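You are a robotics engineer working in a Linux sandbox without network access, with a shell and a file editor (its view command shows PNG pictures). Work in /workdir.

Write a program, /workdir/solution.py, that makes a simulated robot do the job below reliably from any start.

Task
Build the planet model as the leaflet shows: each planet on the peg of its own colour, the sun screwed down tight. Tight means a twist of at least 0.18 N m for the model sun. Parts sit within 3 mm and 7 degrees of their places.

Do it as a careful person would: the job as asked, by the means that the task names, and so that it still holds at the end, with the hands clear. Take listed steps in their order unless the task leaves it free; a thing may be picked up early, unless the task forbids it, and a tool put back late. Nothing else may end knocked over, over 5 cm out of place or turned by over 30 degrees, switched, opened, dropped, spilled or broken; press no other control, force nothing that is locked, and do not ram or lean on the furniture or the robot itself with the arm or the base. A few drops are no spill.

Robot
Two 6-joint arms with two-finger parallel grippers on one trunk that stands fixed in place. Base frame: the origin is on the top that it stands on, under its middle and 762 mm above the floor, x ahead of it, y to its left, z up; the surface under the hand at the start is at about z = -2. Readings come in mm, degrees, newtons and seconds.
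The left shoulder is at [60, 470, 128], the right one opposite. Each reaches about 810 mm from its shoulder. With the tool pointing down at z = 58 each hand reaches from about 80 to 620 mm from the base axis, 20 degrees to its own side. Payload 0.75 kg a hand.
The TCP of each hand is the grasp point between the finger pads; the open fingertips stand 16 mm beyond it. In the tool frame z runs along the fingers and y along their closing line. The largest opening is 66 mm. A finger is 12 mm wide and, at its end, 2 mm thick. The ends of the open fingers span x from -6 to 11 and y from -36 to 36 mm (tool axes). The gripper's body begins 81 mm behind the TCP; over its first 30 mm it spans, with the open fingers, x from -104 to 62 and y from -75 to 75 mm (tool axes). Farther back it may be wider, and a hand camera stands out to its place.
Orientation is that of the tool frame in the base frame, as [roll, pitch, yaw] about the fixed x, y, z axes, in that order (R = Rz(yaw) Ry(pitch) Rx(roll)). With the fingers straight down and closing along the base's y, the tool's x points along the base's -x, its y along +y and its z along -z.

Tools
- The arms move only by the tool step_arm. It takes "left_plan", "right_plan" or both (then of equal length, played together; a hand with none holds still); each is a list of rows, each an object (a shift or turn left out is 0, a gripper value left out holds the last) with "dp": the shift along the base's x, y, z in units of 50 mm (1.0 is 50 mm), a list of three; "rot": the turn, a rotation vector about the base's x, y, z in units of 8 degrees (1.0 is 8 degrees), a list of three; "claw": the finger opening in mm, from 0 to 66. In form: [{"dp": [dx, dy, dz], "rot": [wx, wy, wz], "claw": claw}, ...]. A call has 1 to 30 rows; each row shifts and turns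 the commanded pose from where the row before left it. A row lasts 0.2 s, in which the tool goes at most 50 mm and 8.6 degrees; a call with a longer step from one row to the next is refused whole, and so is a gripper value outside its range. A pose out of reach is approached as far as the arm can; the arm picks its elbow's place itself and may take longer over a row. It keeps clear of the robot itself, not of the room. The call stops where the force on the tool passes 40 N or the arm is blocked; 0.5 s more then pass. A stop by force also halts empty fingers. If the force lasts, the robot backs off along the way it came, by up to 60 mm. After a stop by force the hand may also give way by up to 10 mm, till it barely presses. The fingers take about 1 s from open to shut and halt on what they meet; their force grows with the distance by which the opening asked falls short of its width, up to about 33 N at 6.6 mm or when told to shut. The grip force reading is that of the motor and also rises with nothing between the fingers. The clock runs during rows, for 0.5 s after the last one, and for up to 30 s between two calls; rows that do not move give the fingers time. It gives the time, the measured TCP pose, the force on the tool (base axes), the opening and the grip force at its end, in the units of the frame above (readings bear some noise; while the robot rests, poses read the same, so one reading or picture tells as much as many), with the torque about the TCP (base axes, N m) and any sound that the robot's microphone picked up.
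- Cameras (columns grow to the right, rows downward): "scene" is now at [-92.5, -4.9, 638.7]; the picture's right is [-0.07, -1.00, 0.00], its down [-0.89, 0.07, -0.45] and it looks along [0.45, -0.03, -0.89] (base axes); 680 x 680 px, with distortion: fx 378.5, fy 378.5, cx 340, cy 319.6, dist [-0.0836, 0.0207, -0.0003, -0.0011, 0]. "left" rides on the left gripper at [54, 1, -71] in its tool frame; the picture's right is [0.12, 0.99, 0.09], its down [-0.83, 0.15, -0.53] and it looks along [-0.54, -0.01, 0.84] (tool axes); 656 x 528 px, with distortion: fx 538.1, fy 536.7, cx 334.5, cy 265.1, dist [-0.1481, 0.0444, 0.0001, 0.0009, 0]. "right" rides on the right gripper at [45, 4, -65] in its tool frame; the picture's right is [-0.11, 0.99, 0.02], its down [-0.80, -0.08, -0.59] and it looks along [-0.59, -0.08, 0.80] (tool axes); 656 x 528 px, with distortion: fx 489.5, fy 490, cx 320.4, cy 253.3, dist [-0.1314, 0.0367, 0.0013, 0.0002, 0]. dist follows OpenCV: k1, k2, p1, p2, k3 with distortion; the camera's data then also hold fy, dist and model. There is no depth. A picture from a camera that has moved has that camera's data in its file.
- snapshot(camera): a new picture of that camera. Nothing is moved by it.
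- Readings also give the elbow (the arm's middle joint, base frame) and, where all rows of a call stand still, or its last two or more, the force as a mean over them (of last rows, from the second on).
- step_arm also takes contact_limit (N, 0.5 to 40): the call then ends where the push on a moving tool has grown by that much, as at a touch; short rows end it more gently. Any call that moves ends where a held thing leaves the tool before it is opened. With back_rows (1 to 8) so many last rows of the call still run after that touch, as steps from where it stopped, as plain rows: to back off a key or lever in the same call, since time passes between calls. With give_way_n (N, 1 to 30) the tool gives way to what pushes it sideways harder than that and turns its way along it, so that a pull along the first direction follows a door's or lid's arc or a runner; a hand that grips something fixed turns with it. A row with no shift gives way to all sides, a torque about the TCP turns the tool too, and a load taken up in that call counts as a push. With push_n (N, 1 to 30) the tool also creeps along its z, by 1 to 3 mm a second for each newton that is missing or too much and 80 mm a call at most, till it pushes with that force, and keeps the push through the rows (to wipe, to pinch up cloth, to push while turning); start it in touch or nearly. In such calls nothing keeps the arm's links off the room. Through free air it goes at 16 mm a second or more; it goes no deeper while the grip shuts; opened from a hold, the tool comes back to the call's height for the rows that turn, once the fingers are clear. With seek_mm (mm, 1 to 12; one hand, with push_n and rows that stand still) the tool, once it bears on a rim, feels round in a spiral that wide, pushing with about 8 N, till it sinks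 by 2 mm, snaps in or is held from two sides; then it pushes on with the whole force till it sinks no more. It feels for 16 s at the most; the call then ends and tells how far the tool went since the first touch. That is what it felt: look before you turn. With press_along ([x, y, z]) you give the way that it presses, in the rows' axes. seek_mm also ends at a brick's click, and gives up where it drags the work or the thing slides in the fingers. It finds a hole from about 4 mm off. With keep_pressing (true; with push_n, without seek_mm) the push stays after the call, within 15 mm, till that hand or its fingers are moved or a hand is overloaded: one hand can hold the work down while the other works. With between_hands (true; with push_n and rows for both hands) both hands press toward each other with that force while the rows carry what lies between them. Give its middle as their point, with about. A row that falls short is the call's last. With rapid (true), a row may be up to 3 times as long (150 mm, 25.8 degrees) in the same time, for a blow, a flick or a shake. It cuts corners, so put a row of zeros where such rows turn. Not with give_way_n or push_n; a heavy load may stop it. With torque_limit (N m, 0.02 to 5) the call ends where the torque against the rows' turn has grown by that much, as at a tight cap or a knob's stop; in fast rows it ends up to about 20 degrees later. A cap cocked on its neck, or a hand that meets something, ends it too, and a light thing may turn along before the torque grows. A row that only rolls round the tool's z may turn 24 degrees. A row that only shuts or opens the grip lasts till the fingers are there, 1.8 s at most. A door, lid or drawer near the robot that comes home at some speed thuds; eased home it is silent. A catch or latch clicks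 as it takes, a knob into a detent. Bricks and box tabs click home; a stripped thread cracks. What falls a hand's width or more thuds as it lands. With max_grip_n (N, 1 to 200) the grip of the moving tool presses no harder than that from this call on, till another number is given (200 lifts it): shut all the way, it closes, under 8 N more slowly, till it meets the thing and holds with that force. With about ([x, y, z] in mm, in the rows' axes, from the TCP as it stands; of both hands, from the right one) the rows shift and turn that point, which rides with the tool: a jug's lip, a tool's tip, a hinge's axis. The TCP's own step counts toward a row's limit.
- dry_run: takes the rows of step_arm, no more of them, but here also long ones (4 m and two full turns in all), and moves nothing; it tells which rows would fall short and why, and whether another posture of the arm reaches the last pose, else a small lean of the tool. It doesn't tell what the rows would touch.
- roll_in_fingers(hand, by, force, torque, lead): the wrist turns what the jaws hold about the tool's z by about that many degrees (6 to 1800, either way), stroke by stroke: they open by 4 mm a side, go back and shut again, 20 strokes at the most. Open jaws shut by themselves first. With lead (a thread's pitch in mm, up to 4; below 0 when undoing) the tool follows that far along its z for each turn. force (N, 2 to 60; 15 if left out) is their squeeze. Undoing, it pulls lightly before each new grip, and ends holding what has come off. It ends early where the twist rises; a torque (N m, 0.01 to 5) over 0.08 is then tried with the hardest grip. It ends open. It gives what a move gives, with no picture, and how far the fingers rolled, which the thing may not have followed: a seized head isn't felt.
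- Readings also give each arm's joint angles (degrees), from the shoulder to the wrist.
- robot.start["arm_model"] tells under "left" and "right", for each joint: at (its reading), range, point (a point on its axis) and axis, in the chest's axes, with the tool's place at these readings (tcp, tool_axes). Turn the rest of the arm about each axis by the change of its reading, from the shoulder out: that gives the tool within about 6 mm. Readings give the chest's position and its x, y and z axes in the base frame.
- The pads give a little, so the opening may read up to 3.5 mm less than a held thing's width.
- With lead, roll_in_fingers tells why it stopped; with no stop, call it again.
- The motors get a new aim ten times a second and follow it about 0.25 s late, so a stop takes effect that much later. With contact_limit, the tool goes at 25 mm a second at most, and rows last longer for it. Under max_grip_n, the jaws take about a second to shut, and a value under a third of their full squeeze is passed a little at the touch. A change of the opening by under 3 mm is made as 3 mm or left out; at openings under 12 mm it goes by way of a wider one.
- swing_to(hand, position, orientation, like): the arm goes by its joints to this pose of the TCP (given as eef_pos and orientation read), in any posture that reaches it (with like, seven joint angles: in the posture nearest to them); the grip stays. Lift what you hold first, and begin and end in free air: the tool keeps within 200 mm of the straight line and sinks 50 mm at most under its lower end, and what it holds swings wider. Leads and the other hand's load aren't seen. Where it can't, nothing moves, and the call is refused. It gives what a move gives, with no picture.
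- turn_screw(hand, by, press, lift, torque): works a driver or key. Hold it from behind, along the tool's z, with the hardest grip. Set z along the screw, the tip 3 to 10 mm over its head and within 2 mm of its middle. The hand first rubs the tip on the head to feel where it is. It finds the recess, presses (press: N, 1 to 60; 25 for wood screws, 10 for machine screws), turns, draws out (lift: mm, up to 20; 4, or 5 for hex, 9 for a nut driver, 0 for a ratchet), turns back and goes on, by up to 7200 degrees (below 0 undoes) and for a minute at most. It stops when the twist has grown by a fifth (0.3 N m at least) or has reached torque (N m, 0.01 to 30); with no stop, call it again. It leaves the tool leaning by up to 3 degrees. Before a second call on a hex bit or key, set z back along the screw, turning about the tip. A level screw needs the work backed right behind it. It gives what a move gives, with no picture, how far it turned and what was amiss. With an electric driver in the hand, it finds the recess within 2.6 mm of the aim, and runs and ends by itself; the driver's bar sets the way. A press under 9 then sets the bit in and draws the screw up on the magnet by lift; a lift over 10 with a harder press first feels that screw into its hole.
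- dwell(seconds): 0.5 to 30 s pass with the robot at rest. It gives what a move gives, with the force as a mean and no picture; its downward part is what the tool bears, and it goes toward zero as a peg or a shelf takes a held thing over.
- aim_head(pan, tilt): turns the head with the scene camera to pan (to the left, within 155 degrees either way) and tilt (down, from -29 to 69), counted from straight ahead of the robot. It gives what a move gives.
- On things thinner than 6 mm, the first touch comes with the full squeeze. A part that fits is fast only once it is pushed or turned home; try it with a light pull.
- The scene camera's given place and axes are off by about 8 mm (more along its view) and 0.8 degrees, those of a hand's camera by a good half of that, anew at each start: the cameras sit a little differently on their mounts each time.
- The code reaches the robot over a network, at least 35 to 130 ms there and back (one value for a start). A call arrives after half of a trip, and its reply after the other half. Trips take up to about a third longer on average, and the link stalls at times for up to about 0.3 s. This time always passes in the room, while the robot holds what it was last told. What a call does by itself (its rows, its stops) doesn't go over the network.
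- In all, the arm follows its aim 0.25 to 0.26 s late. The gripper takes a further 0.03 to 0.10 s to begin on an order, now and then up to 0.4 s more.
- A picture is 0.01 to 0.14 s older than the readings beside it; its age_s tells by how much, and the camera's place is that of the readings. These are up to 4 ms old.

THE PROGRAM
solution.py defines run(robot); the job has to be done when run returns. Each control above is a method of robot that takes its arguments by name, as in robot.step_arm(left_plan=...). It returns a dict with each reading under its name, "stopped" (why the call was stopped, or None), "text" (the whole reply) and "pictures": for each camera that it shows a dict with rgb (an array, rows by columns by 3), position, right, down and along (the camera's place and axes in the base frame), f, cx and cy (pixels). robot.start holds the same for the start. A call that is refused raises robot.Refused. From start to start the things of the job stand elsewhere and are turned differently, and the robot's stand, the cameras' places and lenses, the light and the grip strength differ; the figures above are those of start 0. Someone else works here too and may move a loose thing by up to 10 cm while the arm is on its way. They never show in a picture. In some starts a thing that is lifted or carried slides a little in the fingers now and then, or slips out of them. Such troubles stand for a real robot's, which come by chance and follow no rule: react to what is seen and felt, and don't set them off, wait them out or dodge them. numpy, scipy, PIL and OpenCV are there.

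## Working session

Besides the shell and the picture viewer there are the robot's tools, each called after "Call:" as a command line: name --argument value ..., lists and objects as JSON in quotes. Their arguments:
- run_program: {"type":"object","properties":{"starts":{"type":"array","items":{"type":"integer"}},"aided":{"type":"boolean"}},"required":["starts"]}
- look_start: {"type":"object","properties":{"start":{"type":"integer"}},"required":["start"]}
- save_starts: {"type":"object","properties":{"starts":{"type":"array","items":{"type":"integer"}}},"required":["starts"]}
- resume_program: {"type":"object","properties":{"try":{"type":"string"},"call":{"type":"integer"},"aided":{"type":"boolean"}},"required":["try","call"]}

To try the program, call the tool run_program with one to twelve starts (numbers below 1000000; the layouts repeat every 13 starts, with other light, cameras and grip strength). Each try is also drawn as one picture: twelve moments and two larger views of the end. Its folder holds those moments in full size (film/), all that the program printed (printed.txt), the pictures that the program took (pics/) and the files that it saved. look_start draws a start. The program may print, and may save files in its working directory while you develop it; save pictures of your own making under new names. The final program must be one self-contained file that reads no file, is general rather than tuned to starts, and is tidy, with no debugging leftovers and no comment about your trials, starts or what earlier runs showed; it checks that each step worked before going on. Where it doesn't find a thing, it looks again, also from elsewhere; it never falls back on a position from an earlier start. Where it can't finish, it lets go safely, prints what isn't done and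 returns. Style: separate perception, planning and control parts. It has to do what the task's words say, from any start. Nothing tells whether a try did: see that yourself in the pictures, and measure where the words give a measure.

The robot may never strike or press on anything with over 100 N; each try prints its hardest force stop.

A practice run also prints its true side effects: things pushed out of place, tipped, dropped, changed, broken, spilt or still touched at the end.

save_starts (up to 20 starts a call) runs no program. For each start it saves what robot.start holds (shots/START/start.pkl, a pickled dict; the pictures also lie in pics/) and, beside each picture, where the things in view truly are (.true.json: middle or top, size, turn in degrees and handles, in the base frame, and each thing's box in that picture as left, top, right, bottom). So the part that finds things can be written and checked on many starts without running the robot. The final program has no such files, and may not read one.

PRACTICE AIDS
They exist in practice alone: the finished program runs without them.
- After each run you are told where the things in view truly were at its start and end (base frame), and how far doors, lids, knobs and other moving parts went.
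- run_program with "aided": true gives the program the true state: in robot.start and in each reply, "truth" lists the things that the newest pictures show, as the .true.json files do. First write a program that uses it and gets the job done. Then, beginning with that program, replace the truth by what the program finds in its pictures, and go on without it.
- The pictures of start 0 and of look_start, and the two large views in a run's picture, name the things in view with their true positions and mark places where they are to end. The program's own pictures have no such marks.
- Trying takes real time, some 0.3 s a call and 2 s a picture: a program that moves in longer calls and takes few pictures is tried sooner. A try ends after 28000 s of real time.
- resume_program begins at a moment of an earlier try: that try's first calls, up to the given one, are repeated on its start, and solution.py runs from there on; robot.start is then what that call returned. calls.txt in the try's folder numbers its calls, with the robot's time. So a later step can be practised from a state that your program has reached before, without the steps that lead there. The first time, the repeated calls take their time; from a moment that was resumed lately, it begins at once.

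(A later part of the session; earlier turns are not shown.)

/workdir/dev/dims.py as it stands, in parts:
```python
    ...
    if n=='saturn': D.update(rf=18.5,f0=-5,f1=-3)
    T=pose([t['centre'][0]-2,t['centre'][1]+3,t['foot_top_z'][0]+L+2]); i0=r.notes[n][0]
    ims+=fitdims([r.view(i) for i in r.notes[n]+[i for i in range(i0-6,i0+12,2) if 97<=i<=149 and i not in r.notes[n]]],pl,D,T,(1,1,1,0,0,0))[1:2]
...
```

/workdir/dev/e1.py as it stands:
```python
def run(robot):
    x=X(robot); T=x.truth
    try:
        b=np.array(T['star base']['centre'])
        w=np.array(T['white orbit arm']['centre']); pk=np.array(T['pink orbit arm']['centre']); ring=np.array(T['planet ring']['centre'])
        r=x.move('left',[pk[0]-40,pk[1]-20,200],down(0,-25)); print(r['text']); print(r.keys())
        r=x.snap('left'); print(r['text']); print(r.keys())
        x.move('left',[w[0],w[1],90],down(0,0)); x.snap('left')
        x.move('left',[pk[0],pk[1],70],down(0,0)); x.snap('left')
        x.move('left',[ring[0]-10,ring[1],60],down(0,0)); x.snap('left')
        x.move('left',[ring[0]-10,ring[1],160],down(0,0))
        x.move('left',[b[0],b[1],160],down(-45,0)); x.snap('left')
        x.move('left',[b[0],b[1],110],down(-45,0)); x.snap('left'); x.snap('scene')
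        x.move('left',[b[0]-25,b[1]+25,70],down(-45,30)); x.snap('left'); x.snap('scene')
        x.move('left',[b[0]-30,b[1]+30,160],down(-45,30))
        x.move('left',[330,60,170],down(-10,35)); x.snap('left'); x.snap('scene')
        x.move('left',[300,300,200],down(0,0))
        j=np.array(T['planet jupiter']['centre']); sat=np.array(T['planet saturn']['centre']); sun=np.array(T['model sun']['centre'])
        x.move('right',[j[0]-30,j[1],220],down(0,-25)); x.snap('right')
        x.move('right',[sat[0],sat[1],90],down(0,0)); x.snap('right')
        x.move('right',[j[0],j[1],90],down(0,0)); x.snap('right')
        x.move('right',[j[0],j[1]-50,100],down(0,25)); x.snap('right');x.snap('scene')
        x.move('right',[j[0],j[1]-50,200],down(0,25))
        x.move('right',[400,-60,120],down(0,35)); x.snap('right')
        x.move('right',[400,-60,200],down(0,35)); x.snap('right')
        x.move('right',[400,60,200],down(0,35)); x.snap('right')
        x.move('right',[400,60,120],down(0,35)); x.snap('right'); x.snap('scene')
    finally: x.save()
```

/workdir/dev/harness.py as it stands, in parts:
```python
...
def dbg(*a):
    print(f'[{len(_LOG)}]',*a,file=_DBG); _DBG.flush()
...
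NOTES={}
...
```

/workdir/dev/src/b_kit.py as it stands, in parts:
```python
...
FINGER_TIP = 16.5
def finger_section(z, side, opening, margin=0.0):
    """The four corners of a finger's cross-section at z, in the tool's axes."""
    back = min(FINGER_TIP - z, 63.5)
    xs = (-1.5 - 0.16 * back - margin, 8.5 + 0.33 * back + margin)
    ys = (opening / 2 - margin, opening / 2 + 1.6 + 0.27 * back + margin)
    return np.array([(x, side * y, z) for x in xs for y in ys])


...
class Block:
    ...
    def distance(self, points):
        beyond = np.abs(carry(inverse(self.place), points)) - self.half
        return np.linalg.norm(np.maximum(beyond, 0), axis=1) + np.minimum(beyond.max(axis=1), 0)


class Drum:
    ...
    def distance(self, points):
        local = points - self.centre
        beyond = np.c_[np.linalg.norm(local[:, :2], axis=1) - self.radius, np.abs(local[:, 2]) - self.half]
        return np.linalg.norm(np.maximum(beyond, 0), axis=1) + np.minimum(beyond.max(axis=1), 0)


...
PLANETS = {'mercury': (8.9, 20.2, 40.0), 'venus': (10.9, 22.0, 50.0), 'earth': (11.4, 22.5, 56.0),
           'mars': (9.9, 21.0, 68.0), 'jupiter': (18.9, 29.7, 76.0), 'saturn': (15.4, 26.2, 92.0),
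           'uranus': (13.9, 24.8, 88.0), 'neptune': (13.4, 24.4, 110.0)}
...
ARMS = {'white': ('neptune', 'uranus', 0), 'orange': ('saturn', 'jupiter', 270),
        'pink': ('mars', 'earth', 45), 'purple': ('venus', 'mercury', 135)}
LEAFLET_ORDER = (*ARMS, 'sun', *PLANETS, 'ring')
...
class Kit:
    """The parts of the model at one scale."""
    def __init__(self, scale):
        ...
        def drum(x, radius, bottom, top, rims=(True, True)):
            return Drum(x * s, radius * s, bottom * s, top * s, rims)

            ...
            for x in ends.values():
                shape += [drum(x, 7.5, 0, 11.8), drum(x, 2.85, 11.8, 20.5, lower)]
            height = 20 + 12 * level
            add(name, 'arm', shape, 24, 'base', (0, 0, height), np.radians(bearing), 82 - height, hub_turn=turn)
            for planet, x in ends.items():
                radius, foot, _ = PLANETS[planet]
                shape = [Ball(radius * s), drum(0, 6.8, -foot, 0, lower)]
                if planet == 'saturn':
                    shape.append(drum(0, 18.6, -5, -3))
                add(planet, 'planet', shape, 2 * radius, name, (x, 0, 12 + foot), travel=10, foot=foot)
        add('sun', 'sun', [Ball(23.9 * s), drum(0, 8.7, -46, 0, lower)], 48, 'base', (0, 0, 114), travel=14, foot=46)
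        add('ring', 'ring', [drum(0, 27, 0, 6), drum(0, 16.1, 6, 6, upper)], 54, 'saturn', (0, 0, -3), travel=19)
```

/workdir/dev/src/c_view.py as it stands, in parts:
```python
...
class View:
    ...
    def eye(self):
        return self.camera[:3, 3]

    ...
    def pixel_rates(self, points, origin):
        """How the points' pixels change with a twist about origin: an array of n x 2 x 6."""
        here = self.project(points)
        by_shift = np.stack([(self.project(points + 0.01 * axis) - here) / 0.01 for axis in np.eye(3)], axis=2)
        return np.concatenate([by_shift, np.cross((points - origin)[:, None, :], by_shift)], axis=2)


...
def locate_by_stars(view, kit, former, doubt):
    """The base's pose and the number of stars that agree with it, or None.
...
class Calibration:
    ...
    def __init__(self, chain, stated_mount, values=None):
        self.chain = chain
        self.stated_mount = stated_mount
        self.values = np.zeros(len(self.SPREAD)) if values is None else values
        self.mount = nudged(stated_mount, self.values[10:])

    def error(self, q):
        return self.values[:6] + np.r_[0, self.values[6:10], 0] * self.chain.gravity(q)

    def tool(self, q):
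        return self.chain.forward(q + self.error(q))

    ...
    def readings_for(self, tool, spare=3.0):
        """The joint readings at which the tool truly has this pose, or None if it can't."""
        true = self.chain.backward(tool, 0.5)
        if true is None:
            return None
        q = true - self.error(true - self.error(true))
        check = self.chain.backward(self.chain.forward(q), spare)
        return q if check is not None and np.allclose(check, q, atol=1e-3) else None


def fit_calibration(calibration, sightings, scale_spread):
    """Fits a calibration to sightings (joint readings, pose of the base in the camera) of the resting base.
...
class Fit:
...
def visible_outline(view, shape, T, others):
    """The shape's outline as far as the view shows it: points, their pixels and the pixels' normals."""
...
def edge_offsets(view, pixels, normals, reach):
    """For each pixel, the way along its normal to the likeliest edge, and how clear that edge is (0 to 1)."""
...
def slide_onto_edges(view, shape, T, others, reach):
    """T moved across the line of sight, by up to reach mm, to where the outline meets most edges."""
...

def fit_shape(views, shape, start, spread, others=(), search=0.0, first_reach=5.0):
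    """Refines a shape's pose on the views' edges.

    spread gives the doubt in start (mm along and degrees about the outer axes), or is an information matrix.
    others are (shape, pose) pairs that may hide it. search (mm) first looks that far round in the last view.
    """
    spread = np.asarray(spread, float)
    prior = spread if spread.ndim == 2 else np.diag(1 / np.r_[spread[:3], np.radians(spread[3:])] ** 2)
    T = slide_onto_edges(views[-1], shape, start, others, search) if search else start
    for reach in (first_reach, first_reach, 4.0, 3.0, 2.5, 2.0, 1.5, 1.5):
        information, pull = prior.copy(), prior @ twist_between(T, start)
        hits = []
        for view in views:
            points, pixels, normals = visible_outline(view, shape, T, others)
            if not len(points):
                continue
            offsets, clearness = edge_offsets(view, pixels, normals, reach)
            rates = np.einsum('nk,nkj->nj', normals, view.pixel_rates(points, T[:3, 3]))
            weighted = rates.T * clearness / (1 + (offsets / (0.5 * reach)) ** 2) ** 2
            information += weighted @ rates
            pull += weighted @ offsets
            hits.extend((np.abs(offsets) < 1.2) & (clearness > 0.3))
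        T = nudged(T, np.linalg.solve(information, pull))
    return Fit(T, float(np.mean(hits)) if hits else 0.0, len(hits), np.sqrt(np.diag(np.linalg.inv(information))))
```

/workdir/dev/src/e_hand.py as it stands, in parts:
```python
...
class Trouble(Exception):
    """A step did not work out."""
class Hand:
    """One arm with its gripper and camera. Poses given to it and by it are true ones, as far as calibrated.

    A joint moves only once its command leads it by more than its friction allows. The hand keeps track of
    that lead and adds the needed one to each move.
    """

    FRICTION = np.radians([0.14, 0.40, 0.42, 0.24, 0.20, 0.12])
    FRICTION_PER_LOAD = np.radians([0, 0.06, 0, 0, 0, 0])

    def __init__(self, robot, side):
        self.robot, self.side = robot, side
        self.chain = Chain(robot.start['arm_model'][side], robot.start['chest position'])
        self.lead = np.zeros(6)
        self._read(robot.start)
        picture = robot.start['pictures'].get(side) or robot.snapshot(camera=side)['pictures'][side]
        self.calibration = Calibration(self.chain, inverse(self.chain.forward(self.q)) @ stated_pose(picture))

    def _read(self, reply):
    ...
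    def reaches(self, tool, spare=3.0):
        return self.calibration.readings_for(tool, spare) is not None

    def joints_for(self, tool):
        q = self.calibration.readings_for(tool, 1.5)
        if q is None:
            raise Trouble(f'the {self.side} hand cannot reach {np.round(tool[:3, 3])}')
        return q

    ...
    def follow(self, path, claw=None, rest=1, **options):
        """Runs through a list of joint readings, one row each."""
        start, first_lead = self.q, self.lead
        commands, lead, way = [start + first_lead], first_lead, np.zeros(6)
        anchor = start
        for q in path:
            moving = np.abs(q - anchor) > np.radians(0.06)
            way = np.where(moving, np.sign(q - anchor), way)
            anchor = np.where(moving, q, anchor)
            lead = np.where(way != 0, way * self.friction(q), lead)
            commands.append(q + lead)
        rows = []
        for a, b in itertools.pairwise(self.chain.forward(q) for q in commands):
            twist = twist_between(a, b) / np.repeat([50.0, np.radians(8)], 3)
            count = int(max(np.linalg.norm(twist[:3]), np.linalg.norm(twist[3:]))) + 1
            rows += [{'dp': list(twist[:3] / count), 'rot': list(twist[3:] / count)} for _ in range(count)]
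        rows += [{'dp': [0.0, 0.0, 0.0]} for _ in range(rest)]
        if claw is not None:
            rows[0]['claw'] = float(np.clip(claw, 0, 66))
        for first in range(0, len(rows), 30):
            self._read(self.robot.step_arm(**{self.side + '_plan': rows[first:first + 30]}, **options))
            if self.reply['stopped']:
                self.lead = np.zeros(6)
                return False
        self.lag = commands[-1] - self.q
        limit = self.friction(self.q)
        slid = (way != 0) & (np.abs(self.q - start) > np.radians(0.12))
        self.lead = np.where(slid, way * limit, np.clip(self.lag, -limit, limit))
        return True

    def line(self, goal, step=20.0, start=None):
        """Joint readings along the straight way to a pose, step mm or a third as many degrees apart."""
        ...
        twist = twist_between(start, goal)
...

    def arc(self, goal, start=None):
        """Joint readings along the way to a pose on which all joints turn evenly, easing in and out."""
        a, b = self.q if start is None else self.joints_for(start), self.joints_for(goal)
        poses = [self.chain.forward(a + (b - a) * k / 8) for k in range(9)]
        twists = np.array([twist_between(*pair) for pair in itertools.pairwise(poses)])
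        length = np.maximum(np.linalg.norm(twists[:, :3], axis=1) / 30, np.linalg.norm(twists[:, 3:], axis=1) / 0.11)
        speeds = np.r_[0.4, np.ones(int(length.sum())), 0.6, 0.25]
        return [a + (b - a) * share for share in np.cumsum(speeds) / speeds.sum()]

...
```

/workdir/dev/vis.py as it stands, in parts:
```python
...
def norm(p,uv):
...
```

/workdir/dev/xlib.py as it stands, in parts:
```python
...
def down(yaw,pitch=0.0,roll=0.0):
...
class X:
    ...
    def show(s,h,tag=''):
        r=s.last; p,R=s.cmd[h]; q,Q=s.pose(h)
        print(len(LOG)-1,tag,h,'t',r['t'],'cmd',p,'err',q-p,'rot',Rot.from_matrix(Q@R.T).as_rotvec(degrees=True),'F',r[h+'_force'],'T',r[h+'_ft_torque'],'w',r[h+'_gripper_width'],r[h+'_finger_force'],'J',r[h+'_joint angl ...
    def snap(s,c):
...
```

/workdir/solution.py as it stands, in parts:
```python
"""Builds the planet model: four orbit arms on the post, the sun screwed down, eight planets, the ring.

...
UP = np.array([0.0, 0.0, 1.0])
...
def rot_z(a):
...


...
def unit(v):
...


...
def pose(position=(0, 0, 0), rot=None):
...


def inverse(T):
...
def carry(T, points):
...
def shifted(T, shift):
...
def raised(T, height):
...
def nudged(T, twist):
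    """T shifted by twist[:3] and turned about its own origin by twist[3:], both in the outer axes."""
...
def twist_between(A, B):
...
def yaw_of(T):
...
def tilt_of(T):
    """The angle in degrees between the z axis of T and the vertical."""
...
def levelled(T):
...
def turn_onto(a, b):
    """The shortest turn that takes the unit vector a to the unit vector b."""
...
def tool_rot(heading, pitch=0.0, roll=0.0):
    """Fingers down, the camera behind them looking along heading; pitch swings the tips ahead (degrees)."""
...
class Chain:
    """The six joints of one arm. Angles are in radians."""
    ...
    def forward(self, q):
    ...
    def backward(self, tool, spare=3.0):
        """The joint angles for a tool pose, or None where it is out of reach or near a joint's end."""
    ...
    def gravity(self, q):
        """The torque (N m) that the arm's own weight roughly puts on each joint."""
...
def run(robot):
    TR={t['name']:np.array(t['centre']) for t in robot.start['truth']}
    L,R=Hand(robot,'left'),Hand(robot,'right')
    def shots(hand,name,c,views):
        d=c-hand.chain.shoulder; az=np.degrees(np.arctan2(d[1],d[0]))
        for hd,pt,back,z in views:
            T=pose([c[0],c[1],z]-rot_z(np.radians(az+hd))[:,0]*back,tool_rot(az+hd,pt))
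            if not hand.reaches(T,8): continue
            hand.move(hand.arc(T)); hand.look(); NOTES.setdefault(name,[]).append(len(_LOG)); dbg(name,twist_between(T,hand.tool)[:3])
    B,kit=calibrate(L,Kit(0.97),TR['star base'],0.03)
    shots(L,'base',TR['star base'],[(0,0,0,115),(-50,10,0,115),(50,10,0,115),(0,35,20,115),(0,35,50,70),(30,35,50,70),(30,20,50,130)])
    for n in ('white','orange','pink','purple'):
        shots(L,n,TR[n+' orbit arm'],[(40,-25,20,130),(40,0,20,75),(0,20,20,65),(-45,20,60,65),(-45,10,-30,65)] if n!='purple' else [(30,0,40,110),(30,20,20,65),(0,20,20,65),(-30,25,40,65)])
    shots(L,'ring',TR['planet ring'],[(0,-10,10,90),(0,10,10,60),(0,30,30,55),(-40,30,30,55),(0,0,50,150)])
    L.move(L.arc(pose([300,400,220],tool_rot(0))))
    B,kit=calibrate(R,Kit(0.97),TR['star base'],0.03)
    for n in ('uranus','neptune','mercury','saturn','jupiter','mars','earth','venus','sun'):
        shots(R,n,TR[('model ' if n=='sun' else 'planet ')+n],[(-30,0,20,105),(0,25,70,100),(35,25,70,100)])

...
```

View /tmp/a.png

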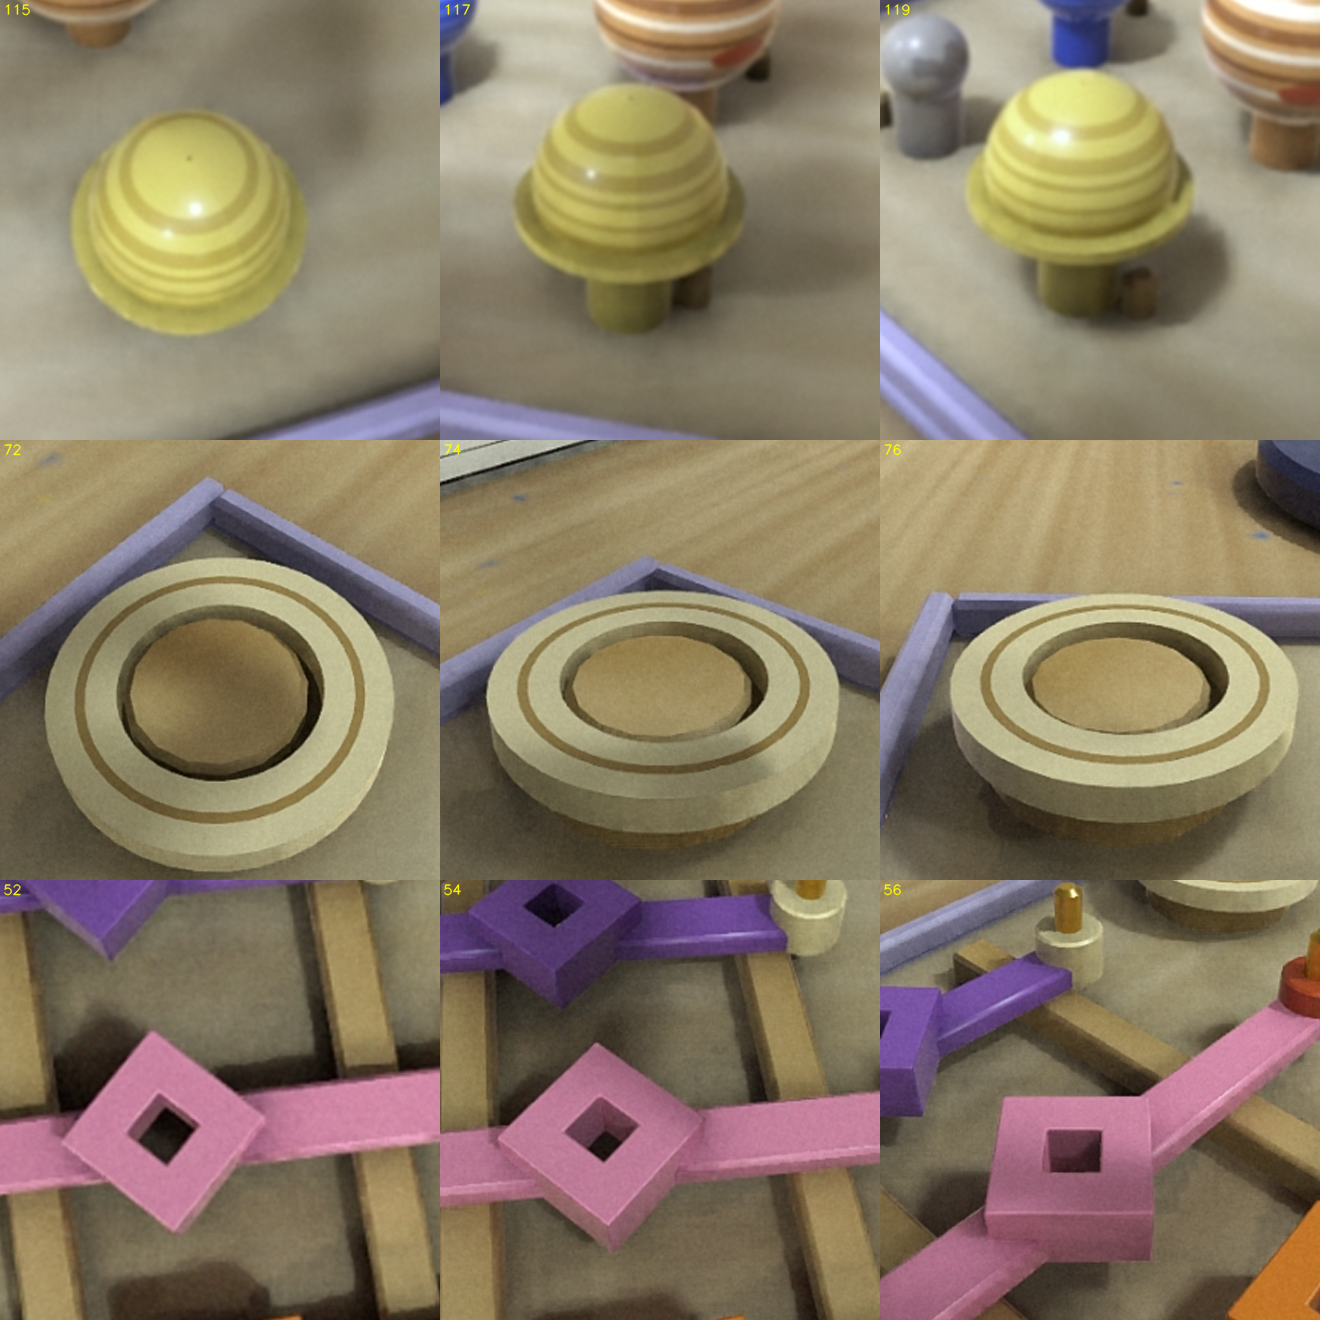

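```bash
cd /workdir; python3 - <<'EOF'
import re
p='dev/src/b_kit.py'; s=open(p).read()
s=s.replace("""                    shape.append(drum(0, 18.6, -5, -3))
""","""                    radius = 18.6
                    shape.append(drum(0, radius, -5.2, -3.8))
""").replace("(0, 0, -3), travel=19","(0, 0, -3.8), travel=19")
open(p,'w').write(s)
p='dev/src/c_view.py'; s=open(p).read()
s=s.replace("""        self.mount = nudged(stated_mount, self.values[10:])
""","""        self.mount = nudged(stated_mount, self.values[10:])
        self.shift = np.zeros(3)
""").replace("return self.chain.forward(q + self.error(q))","return shifted(self.chain.forward(q + self.error(q)), self.shift)").replace("true = self.chain.backward(tool, 0.5)","true = self.chain.backward(shifted(tool, -self.shift), 0.5)")
i=s.index('def fit_shape')
s=s[:i]+'''def trust(shifts, turns, axes=np.eye(3)):
    """The information matrix of a pose that is in doubt by so many mm along and degrees about the given axes."""
    spread = np.r_[np.broadcast_to(shifts, 3), np.radians(np.broadcast_to(turns, 3))]
    both = np.kron(np.eye(2), axes)
    return both @ np.diag(spread ** -2.0) @ both.T


def fit_shape(views, shape, start, prior, others=(), search=0.0, first_reach=5.0):
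    """Refines a shape's pose on the views' edges.

    prior is the trust in start. others are (shape, pose) pairs that may hide it. search (mm) first looks
    that far round in the last view.
    """
    T = slide_onto_edges(views[-1], shape, start, others, search) if search else start
    for reach in (first_reach, first_reach, 4.0, 3.0, 2.5, 2.0, 1.5, 1.5):
        information, pull = prior.copy(), prior @ twist_between(T, start)
        hits = []
        for view in views:
            points, pixels, normals = visible_outline(view, shape, T, others)
            if not len(points):
                continue
            offsets, clearness = edge_offsets(view, pixels, normals, reach)
            rates = np.einsum('nk,nkj->nj', normals, view.pixel_rates(points, T[:3, 3]))
            weighted = rates.T * clearness / (1 + (offsets / (0.5 * reach)) ** 2) ** 2
            information += weighted @ rates
            pull += weighted @ offsets
            hits.extend((np.abs(offsets) < 1.2) & (clearness > 0.3))
        T = nudged(T, np.linalg.solve(information, pull))
    return Fit(T, float(np.mean(hits)) if hits else 0.0, len(hits), np.sqrt(np.diag(np.linalg.inv(information))))


'''
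open(p,'w').write(s)

p='dev/src/e_hand.py'; s=open(p).read()
s=s.replace("""    FRICTION = np.radians([0.14, 0.40, 0.42, 0.24, 0.20, 0.12])
    FRICTION_PER_LOAD = np.radians([0, 0.06, 0, 0, 0, 0])
""","""    FRICTION = np.radians([0.14, 0.22, 0.26, 0.22, 0.20, 0.12])
    FRICTION_PER_LOAD = np.radians([0, 0.075, 0.055, 0, 0, 0])
    DROOP_PER_LOAD = np.radians([0, 0.15, 0.12, 0, 0, 0])
""")
s=s.replace("""        rows = []
        for a, b in itertools.pairwise(self.chain.forward(q) for q in commands):
""","""        rows = []
        for a, b in itertools.pairwise(self.chain.forward(q - self.DROOP_PER_LOAD * self.chain.gravity(q))
                                       for q in commands):
""")
i=s.index('    def arc(')
s=s[:i]+'''    def _lifted(self, q, height):
        """The posture with the shoulder turned back till the tool is at least that high."""
        for _ in range(3):
            place = self.calibration.tool(q)[:3, 3]
            q = q - np.eye(6)[1] * max(height - place[2], 0) / np.linalg.norm((place - self.chain.shoulder)[:2])
        return q

    def arc(self, goal, height):
        """Joint readings along a way to a pose that rises to height, swings over evenly and comes down."""
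        a, b = self.q, self.joints_for(goal)
        knots = np.array([a, *(self._lifted(a + (b - a) * k / 8, height) for k in range(9)), b])
        twists = np.array([twist_between(*pair) for pair in itertools.pairwise(map(self.chain.forward, knots))])
        rows = np.maximum(np.linalg.norm(twists[:, :3], axis=1) / 34, np.linalg.norm(twists[:, 3:], axis=1) / 0.125)
        way = np.r_[0, np.cumsum(rows + 1e-6)]
        speeds = np.r_[0.4, np.ones(int(way[-1])), 0.6, 0.25]
        stops = np.cumsum(speeds) / speeds.sum() * way[-1]
        return list(np.array([np.interp(stops, way, joint) for joint in knots.T]).T)

    def move(self, path, claw=None, **options):
        if not self.follow(path, claw, **options):
            raise Trouble(f'the {self.side} hand was stopped: {self.reply["stopped"]}')

    def travel(self, goal, height, claw=None):
        self.move(self.arc(goal, height), claw)

    def slide(self, goal, step=15.0, claw=None):
        self.move(self.line(goal, step), claw)

    def settle(self, goal, point=(0, 0, 0), sideways=0.5, upright=2.0, tries=4):
        """Corrects the pose till a point that rides with the tool is that near to where the goal puts it."""
        for _ in range(tries):
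            miss = carry(goal, point) - carry(self.tool, point)
            dbg('   settle', miss, np.degrees(self.joints_for(goal) - self.q))
            if np.linalg.norm(miss[:2]) < sideways and abs(miss[2]) < upright:
                return
            self.move([self.joints_for(goal)])
        dbg('   settle end', carry(goal, point) - carry(self.tool, point))

    def set_fingers(self, opening, **options):
        rows = [{'claw': float(np.clip(opening, 0, 66))}, {}, {}]
        self._read(self.robot.step_arm(**{self.side + '_plan': rows}, **options))


'''
open(p,'w').write(s)
EOF
cat > dev/src/d_plan.py <<'EOF'
# ======================================================================================
# Planning
# ======================================================================================

def grid(*ranges):
    return np.array(list(itertools.product(*(np.linspace(*spec) for spec in ranges))))


HAND_BODY = np.vstack([grid((34, 66, 4), (-18, 18, 4), (-81, -54, 3)),
                       grid((-30, 40, 5), (-75, 75, 11), (-105, -81, 2)),
                       grid((-104, -30, 6), (-30, 30, 5), (-105, -81, 2))])


def hand_points(opening):
    """Points on the surface of the gripper and its camera, in the tool's axes."""
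    mix = np.array([[1, 0, 0, 0], [0, 1, 0, 0], [0, 0, 1, 0], [0, 0, 0, 1], [.5, 0, .5, 0], [0, .5, 0, .5]])
    fingers = [mix @ finger_section(z, side, opening) for z in np.linspace(FINGER_TIP, -72, 13) for side in (-1, 1)]
    return np.vstack([*fingers, HAND_BODY])


def clearance(tool, opening, bodies, floor):
    """The smallest gap between the hand and the bodies, given as (shape, pose) pairs, or the floor."""
    points = carry(tool, hand_points(opening))
    gaps = [points[:, 2].min() - floor]
    for shape, place in bodies:
        local = carry(inverse(place), points)
        gaps += [solid.distance(local).min() for solid in shape]
    return min(gaps)


def awkwardness(hand, tool, opening, bodies, floor, rise):
    """How unfit a tool pose is for work: infinite where the hand can't be there and rise mm above."""
    q = hand.calibration.readings_for(tool, 6)
    if q is None or not hand.reaches(raised(tool, rise), 6):
        return np.inf
    gap = clearance(tool, opening, bodies, floor)
    stretch = np.linalg.norm(tool[:3, 3] - tool[:3, 2] * Chain.HAND - hand.chain.shoulder)
    ahead = carry(tool, HAND_BODY)[:, 0].max()
    return (max(7 - gap, 0) ** 2 / 4 + (max(stretch - 550, 0) / 20) ** 2 + (max(ahead - 440, 0) / 25) ** 2
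            + (q[3] / 0.9) ** 2 + (q[5] / 2.5) ** 2 + (max(0.6 - q[4], 0) / 0.2) ** 2)


def grip_on(part, at, heading, pitch):
    """The tool pose that takes an upright part."""
    rot = tool_rot(heading, pitch)
    if part.kind in ('planet', 'sun'):
        return pose(at[:3, 3] - rot @ [4.5, 0, 3.0], rot)
    rot = turn_onto(UP, at[:3, 2]) @ rot
    tip = {'arm': 2.5, 'ring': -1.5, 'base': 36.0}[part.kind] + 5 * np.sin(np.radians(abs(pitch)))
    return pose(carry(at, [0, 0, tip]) - rot @ [3.5 + 3 * np.sin(np.radians(pitch)), 0, FINGER_TIP], rot)


def headings_for(part, at):
    if part.kind in ('arm', 'base'):
        step = 90 if part.hub_turn or part.kind == 'base' else 180
        return np.degrees(yaw_of(at) + part.hub_turn) + np.arange(0, 360, step)
    return np.arange(0, 360, 15)


PITCHES = {'base': {0: 0, 15: 0.5, 30: 2}, 'arm': {0: 0, 10: 0.2, 20: 0.8, 30: 2, -12: 1}, 'sun': {0: 0},
           'planet': {28: 0, 20: 1, 36: 0.5}, 'ring': {0: 0, 12: 0.3, 24: 1.5}}


def opening_for(part):
    return min(part.width + 16, 66)


def plan_transfer(hand, part, at, goal, bodies, table):
    """The heading for taking the part, the heading for setting it down, and the pitch for both."""
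    options = []
    for pitch, penalty in PITCHES[part.kind].items():
        takes = [(awkwardness(hand, grip_on(part, at, h, pitch), opening_for(part), bodies, table, 40), h)
                 for h in headings_for(part, at)]
        sets = [(awkwardness(hand, grip_on(part, goal, h, pitch), part.width + 8, bodies, table, part.travel + 15), h)
                for h in headings_for(part, goal)]
        pairs = zip(takes, sets) if part.kind in ('arm', 'base') else [(min(takes), min(sets))]
        options += [(penalty + a[0] + b[0], a[1], b[1], pitch, a[0], b[0]) for a, b in pairs]
    dbg('plan', part.name, np.round(min(options), 1))
    if not np.isfinite(min(options)[0]):
        raise Trouble(f'the {hand.side} hand has no way to take the {part.name} to its place')
    return min(options)[1:4]


def stand_off(tool, height):
    """A pose above and behind the given one, from which the camera still looks at the same spot."""
    behind = unit(np.cross(UP, tool[:3, 1]))
    return shifted(tool, height * (UP + 0.6 * behind))


def aimed_at(hand, target, heading, pitch, roll, distance):
    """A reachable pose from which the camera sees the target; heading counts from the arm's own direction."""
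    away = target - hand.chain.shoulder
    mount = hand.calibration.mount
    for k in range(14):
        rot = tool_rot(np.degrees(np.arctan2(away[1], away[0])) + heading * max(1 - k / 10, 0), pitch + 3 * k, roll)
        tool = pose(target - rot @ (mount[:3, 2] * distance + mount[:3, 3]) - rot[:, 0] * [15, 15, 0], rot)
        tool[2, 3] = max(tool[2, 3], 130)
        if hand.reaches(tool, 12):
            return tool
    return None


EOF
cat > dev/j1.py <<'EOF'
TRUE={'base':'star base','sun':'model sun','ring':'planet ring',**{n:n+' orbit arm' for n in ARMS},**{n:'planet '+n for n in PLANETS}}
def show(T): return f'{T[:3,3]} yaw {np.degrees(yaw_of(T)):.1f} tilt {np.degrees(T[:2,2])}'
class Job:
    def __init__(self, robot):
        self.robot=robot
        self.left, self.right = Hand(robot,'left'), Hand(robot,'right')
        self.kit=Kit(0.97); self.loose={}; self.mounted={'base':pose()}
        self.base=pose(np.r_[self.truth('base')['centre'][:2],-3],rot_z(-np.pi/2))
    def truth(self,name):
        T={t['name']:t for t in self.robot.start['truth']}
        for l in _LOG: T.update({t['name']:t for t in l['reply'].get('truth',[])})
        return T[TRUE[name]]
    @property
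    def table(self): return self.base[2,3]
    def bodies(self,but=None):
        return [(self.kit.parts[n].shape,T) for n,T in [*self.loose.items(),*((n,self.base@T) for n,T in self.mounted.items())] if n!=but]
    def park(self,hand):
        hand.travel(pose([300,np.sign(hand.chain.shoulder[1])*450,230],tool_rot(0)),200)
    def calibrate(self,hand,spread):
        S=[]; F=self.base
        for hd,pt,ro,ds in [(0,5,0,300),(-65,0,0,240),(-30,-15,0,230),(0,0,20,250),(65,0,0,240),(30,-15,0,230),(0,0,-20,250),(0,20,0,300)]:
            hand.travel(aimed_at(hand,F[:3,3]+10*UP,hd,pt,ro,ds),125); v=hand.look(); f=locate_by_stars(v,self.kit,F,(50,1))
            if f:
                if np.linalg.norm((f[0]-F)[:2,3])>25: S=[]
                F=levelled(f[0]); S.append((hand.q,inverse(v.camera)@f[0]))
        hand.calibration,B,fac,miss=fit_calibration(hand.calibration,S,spread)
        self.kit=Kit(fac*self.kit.scale)
        dbg('calib',hand.side,len(S),show(B),self.kit.scale,miss,np.degrees(hand.calibration.values[:10]),self.truth('base'))
        self.base=B
    def see_model(self,view,others=()):
        f=locate_by_stars(view,self.kit,self.base,(1.5,np.radians(0.4)))
        dbg('  model',f and (twist_between(self.base,f[0])*[1,1,1,57,57,57],f[1]))
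        if f: self.base=f[0]
    def rough(self,name):
        t=self.truth(name); p=self.kit.parts[name]; T=pose([*t['centre'][:2],t['foot_top_z'][0]+p.foot],rot_z(np.radians(t['yaw'])))
        if p.kind=='arm':
            T=T@pose([-p.shape[2].place[0,3],0,0]); T[2,3]=t['centre'][2]-11
        return T
    def fit(self,what,views,part,start,prior,**k):
        f=fit_shape(views,part.shape,start,prior,self.bodies(part.name)+k.pop('more',[]),**k)
        NOTES.setdefault('fits',[]).append((views[-1].index,what,part.name,self.kit.scale,f.pose,start))
        dbg('  fit',what,part.name,twist_between(start,f.pose)*[1,1,1,57,57,57],round(f.support,2),f.count,f.spread*[1,1,1,57,57,57])
        return f
    def take(self,hand,part,goal):
        at=self.loose[part.name]=self.rough(part.name)
        heading,put,pitch=plan_transfer(hand,part,at,goal,self.bodies(part.name),self.table)
        y0=yaw_of(at); views=[]
        def grip(at): return grip_on(part,at,heading+(np.degrees(yaw_of(at)-y0) if part.kind=='arm' else 0),pitch)
        for k,h in enumerate((85,35)):
            if k==0: hand.travel(stand_off(grip(at),h),self.table+185 if 'sun' in self.mounted else 130,opening_for(part))
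            else: hand.slide(stand_off(grip(at),h+(part.width/2-8 if part.foot else 0)))
            views.append(hand.look())
            at=self.fit('loose',views[-1:],part,at,trust((8,8,2),(2,2,4) if part.kind=='arm' else .3),search=10 if k==0 else 3).pose
        dbg('at',show(at),self.truth(part.name))
        hand.slide(raised(grip(at),20)); hand.settle(raised(grip(at),20),sideways=1.5,upright=4)
        hand.slide(grip(at),6); hand.settle(grip(at),(3,0,8),0.8,1.2)
        before=hand.tool
        hand.set_fingers(0); dbg('gripped',hand.opening,hand.reply[hand.side+'_finger_force'],part.width,twist_between(before,hand.tool)[:3])
        held=inverse(hand.tool)@at; del self.loose[part.name]
        hand.slide(raised(hand.tool,40),10)
        return self.see_held(hand,part,held,hand.look(),True),put
    def see_held(self,hand,part,held,view,first=False):
        f=self.fit('held',[view],part,hand.tool@held,trust((2,1,2),(3,5,3),hand.tool[:3,:3]),search=3 if first else 0,first_reach=8)
        new=inverse(hand.tool)@f.pose; dbg('  held',new[:3,3],np.degrees(new[:2,2]),'opening',hand.opening,'tilt',round(tilt_of(f.pose),1),'true',self.truth(part.name)['tilt'])
        return new
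    def put(self,hand,part,held,heading):
        def goal(height):
            G=self.base@self.mounted[part.carrier]@part.seat@pose([0,0,height])
            if part.kind!='arm':
                y=(G@inverse(held))[:3,1]; G=G@pose(rot=rot_z(np.radians(heading+90)-np.arctan2(y[1],y[0])))
            return G@inverse(held)
        def mouth(): return carry(held,[0,0,-part.foot])
        def where():
            G=self.base@self.mounted[part.carrier]@part.seat; U=inverse(G)@hand.tool@held
            return carry(U,[0,0,-part.foot])+part.foot*UP,np.degrees(U[:2,2]),round(np.degrees(yaw_of(U)),1)
        def look():
            nonlocal held
            v=hand.look(); self.see_model(v); held=self.see_held(hand,part,held,v)
            if part.carrier!='base':
                c=self.kit.parts[part.carrier]
                f=self.fit('carrier',[v],c,self.base@self.mounted[c.name],trust(0.4,(0.3,0.3,3)) if c.kind=='arm' else trust((2,2,.5),.3),first_reach=12,more=[(part.shape,hand.tool@held)])
                self.mounted[c.name]=inverse(self.base)@f.pose
            dbg('where',*where(),hand.force)
        hand.travel(stand_off(goal(part.travel),30),self.table+(190 if 'sun' in self.mounted or part.kind=='sun' else 150)); look()
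        hand.slide(goal(part.travel+8),8); look()
        hand.settle(goal(part.travel+5),mouth()); look()
        for h in sorted({part.travel-6,max(part.travel-24,0),0},reverse=True):
            hand.slide(goal(h),3); dbg('down to',h,*where(),hand.force); look()
            if where()[0][2]>h+5: break
        hand.slide(goal(min(where()[0][2],h)-5),3); dbg('pressed',*where(),hand.force); look()
        if part.kind=='sun': self.screw(hand)
        hand.set_fingers(part.width+9); dbg('opened',*where(),hand.force)
        self.mounted[part.name]=self.mounted[part.carrier]@part.seat
        hand.slide(goal(part.travel+15),10); hand.slide(stand_off(hand.tool,20)); v=hand.look(); self.see_model(v)
        f=self.fit('placed',[v],part,self.base@self.mounted[part.name],trust((.5,.5,5),(2,2,3)) if part.kind=='arm' else trust((1,1,5),2),search=4)
        dbg('RESULT',part.name,show(inverse(self.base@self.mounted[part.name])@f.pose),self.truth(part.name),self.truth('base'))
        if part.kind=='arm': self.mounted[part.name]=pose(part.seat[:3,3],rot_z(yaw_of(inverse(self.base)@f.pose)))
    def screw(self,hand):
        for k in range(3):
            r=self.robot.roll_in_fingers(hand=hand.side,by=1800,force=15,torque=0.3,lead=1.25); hand._read(r); hand.lead*=0
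            dbg('rolled',hand.tool[:3,3]-self.base[:3,3],hand.opening,r['t'],{k:v for k,v in r.items() if not k.startswith(('left','right','chest','text','truth'))}); self.see_model(hand.look()); dbg(self.truth('sun'))
    def move_base(self):
        hand=self.right; part=self.kit.parts['base']; goal=pose([225,-25,self.table],rot_z(np.radians(-135)))
        a,b,pitch=plan_transfer(hand,part,self.base,goal,[],self.table)
        hand.travel(raised(grip_on(part,self.base,a,pitch),60),125,30); self.see_model(hand.look())
        G=grip_on(part,self.base,a,pitch); hand.slide(G,10); hand.settle(G,sideways=1,upright=4); hand.set_fingers(0); dbg('base grip',hand.opening,hand.force)
        G=hand.tool; H=goal@inverse(self.base)@G
        hand.slide(raised(G,12),5); dbg('lifted',twist_between(G,hand.tool),hand.force); hand.look(); dbg(self.truth('base'))
        hand.slide(raised(H,hand.tool[2,3]-G[2,3]),12); hand.look(); dbg(self.truth('base'))
        hand.slide(raised(H,-1),3); dbg('down',twist_between(H,hand.tool),hand.force); hand.set_fingers(30)
        hand.slide(raised(H,65)); self.base=goal; self.see_model(hand.look()); dbg(self.truth('base'))
    def mount(self,hand,name):
        part=self.kit.parts[name]; dbg('=====',name,hand.reply['t'])
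        held,heading=self.take(hand,part,self.base@self.mounted[part.carrier]@part.seat)
        self.put(hand,part,held,heading)
def run(robot):
    j=Job(robot); L,R=j.left,j.right
    j.park(L); j.calibrate(R,0.03); j.move_base(); j.park(R); B=j.base
    j.calibrate(L,0.004); L.calibration.shift=(B-j.base)[:3,3]; j.base=shifted(j.base,L.calibration.shift)
    j.loose={n:j.rough(n) for n in LEAFLET_ORDER}
    for n in ARMS: j.mount(L,n)
    j.park(L)
    j.mount(R,'sun')
    for n in PLANETS: j.mount(R,n)
    j.park(R); j.mount(L,'ring'); j.park(L)
EOF
cat dev/src/*.py dev/j1.py dev/harness.py > solution.py; python3 -c "import ast;ast.parse(open('solution.py').read())"
```

```text
(no output)
```

Call:
run_program --starts '[7]' --aided true

```text
start 7: the program ran to its end; ended at 588 s after 457 calls; force stops 1, the hardest at 40 N; side effects: none; picture: runs/009_start7/film.png
truly, at the start (base frame, mm): star base middle [289.0, -9.0, 38.0], turned -71.0 degrees; white orbit arm middle [211.0, 214.0, 22.0], turned 100.0 degrees; orange orbit arm middle [271.0, 239.0, 22.0], turned -79.0 degrees; pink orbit arm middle [314.0, 254.0, 22.0], turned -83.0 degrees; purple orbit arm middle [363.0, 268.0, 22.0], turned -84.0 degrees; planet mercury middle [279.0, -318.0, 17.0], turned -14.0 degrees; planet venus middle [301.0, -467.0, 19.0], turned -160.0 degrees; planet earth middle [369.0, -444.0, 19.0], turned -106.0 degrees; planet mars middle [431.0, -319.0, 18.0], turned -24.0 degrees; planet jupiter middle [341.0, -356.0, 27.0], turned -21.0 degrees; planet saturn middle [284.0, -373.0, 23.0], turned 122.0 degrees; planet uranus middle [399.0, -270.0, 22.0], turned 123.0 degrees; planet neptune middle [324.0, -300.0, 21.0], turned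 -6.0 degrees; planet ring middle [384.0, 159.0, 16.0], turned 87.0 degrees; model sun middle [434.0, -408.0, 37.0], turned -17.0 degrees; parts tray middle [291.0, 227.0, 7.0], turned -80.0 degrees
truly, at the end (base frame, mm): star base middle [233.0, -59.0, 38.0], turned -141.0 degrees; white orbit arm middle [181.0, -78.0, 26.0], turned -134.0 degrees; orange orbit arm middle [228.0, -53.0, 32.0], turned 129.0 degrees; pink orbit arm middle [287.0, -55.0, 19.0], turned -116.0 degrees; purple orbit arm middle [238.0, -60.0, 44.0], turned -6.0 degrees; planet mercury middle [197.0, -19.0, 43.0], turned 89.0 degrees; planet venus middle [316.0, 76.0, 7.0], turned -118.0 degrees; planet earth middle [135.0, 6.0, 7.0], turned 38.0 degrees; planet mars middle [220.0, -123.0, 31.0], turned -9.0 degrees; planet jupiter middle [495.0, -57.0, 14.0], turned -47.0 degrees; planet saturn middle [241.0, 110.0, 18.0], turned -159.0 degrees; planet uranus middle [248.0, 55.0, 9.0], turned -179.0 degrees; planet neptune middle [147.0, -141.0, 9.0], turned 35.0 degrees; planet ring middle [403.0, 148.0, 16.0], turned 106.0 degrees; model sun middle [131.0, 51.0, 17.0], turned -25.0 degrees; motif dial middle [462.0, 308.0, 139.0], turned to 0.0 degrees (shut 0.0, open 70.0)
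truly, parts that move: motif press ram slides from 0 (shut) to 36 (open) mm: -0 at the start, -0 to -0 on the way, -0 at the end; crank sharpener crank turns from 0 (shut) to 360 (open) degrees: -0 at the start, -0 to -0 on the way, -0 at the end; motif dial turns from 0 (shut) to 70 (open) degrees: 0 at the start, 0 to 0 on the way, 0 at the end
```

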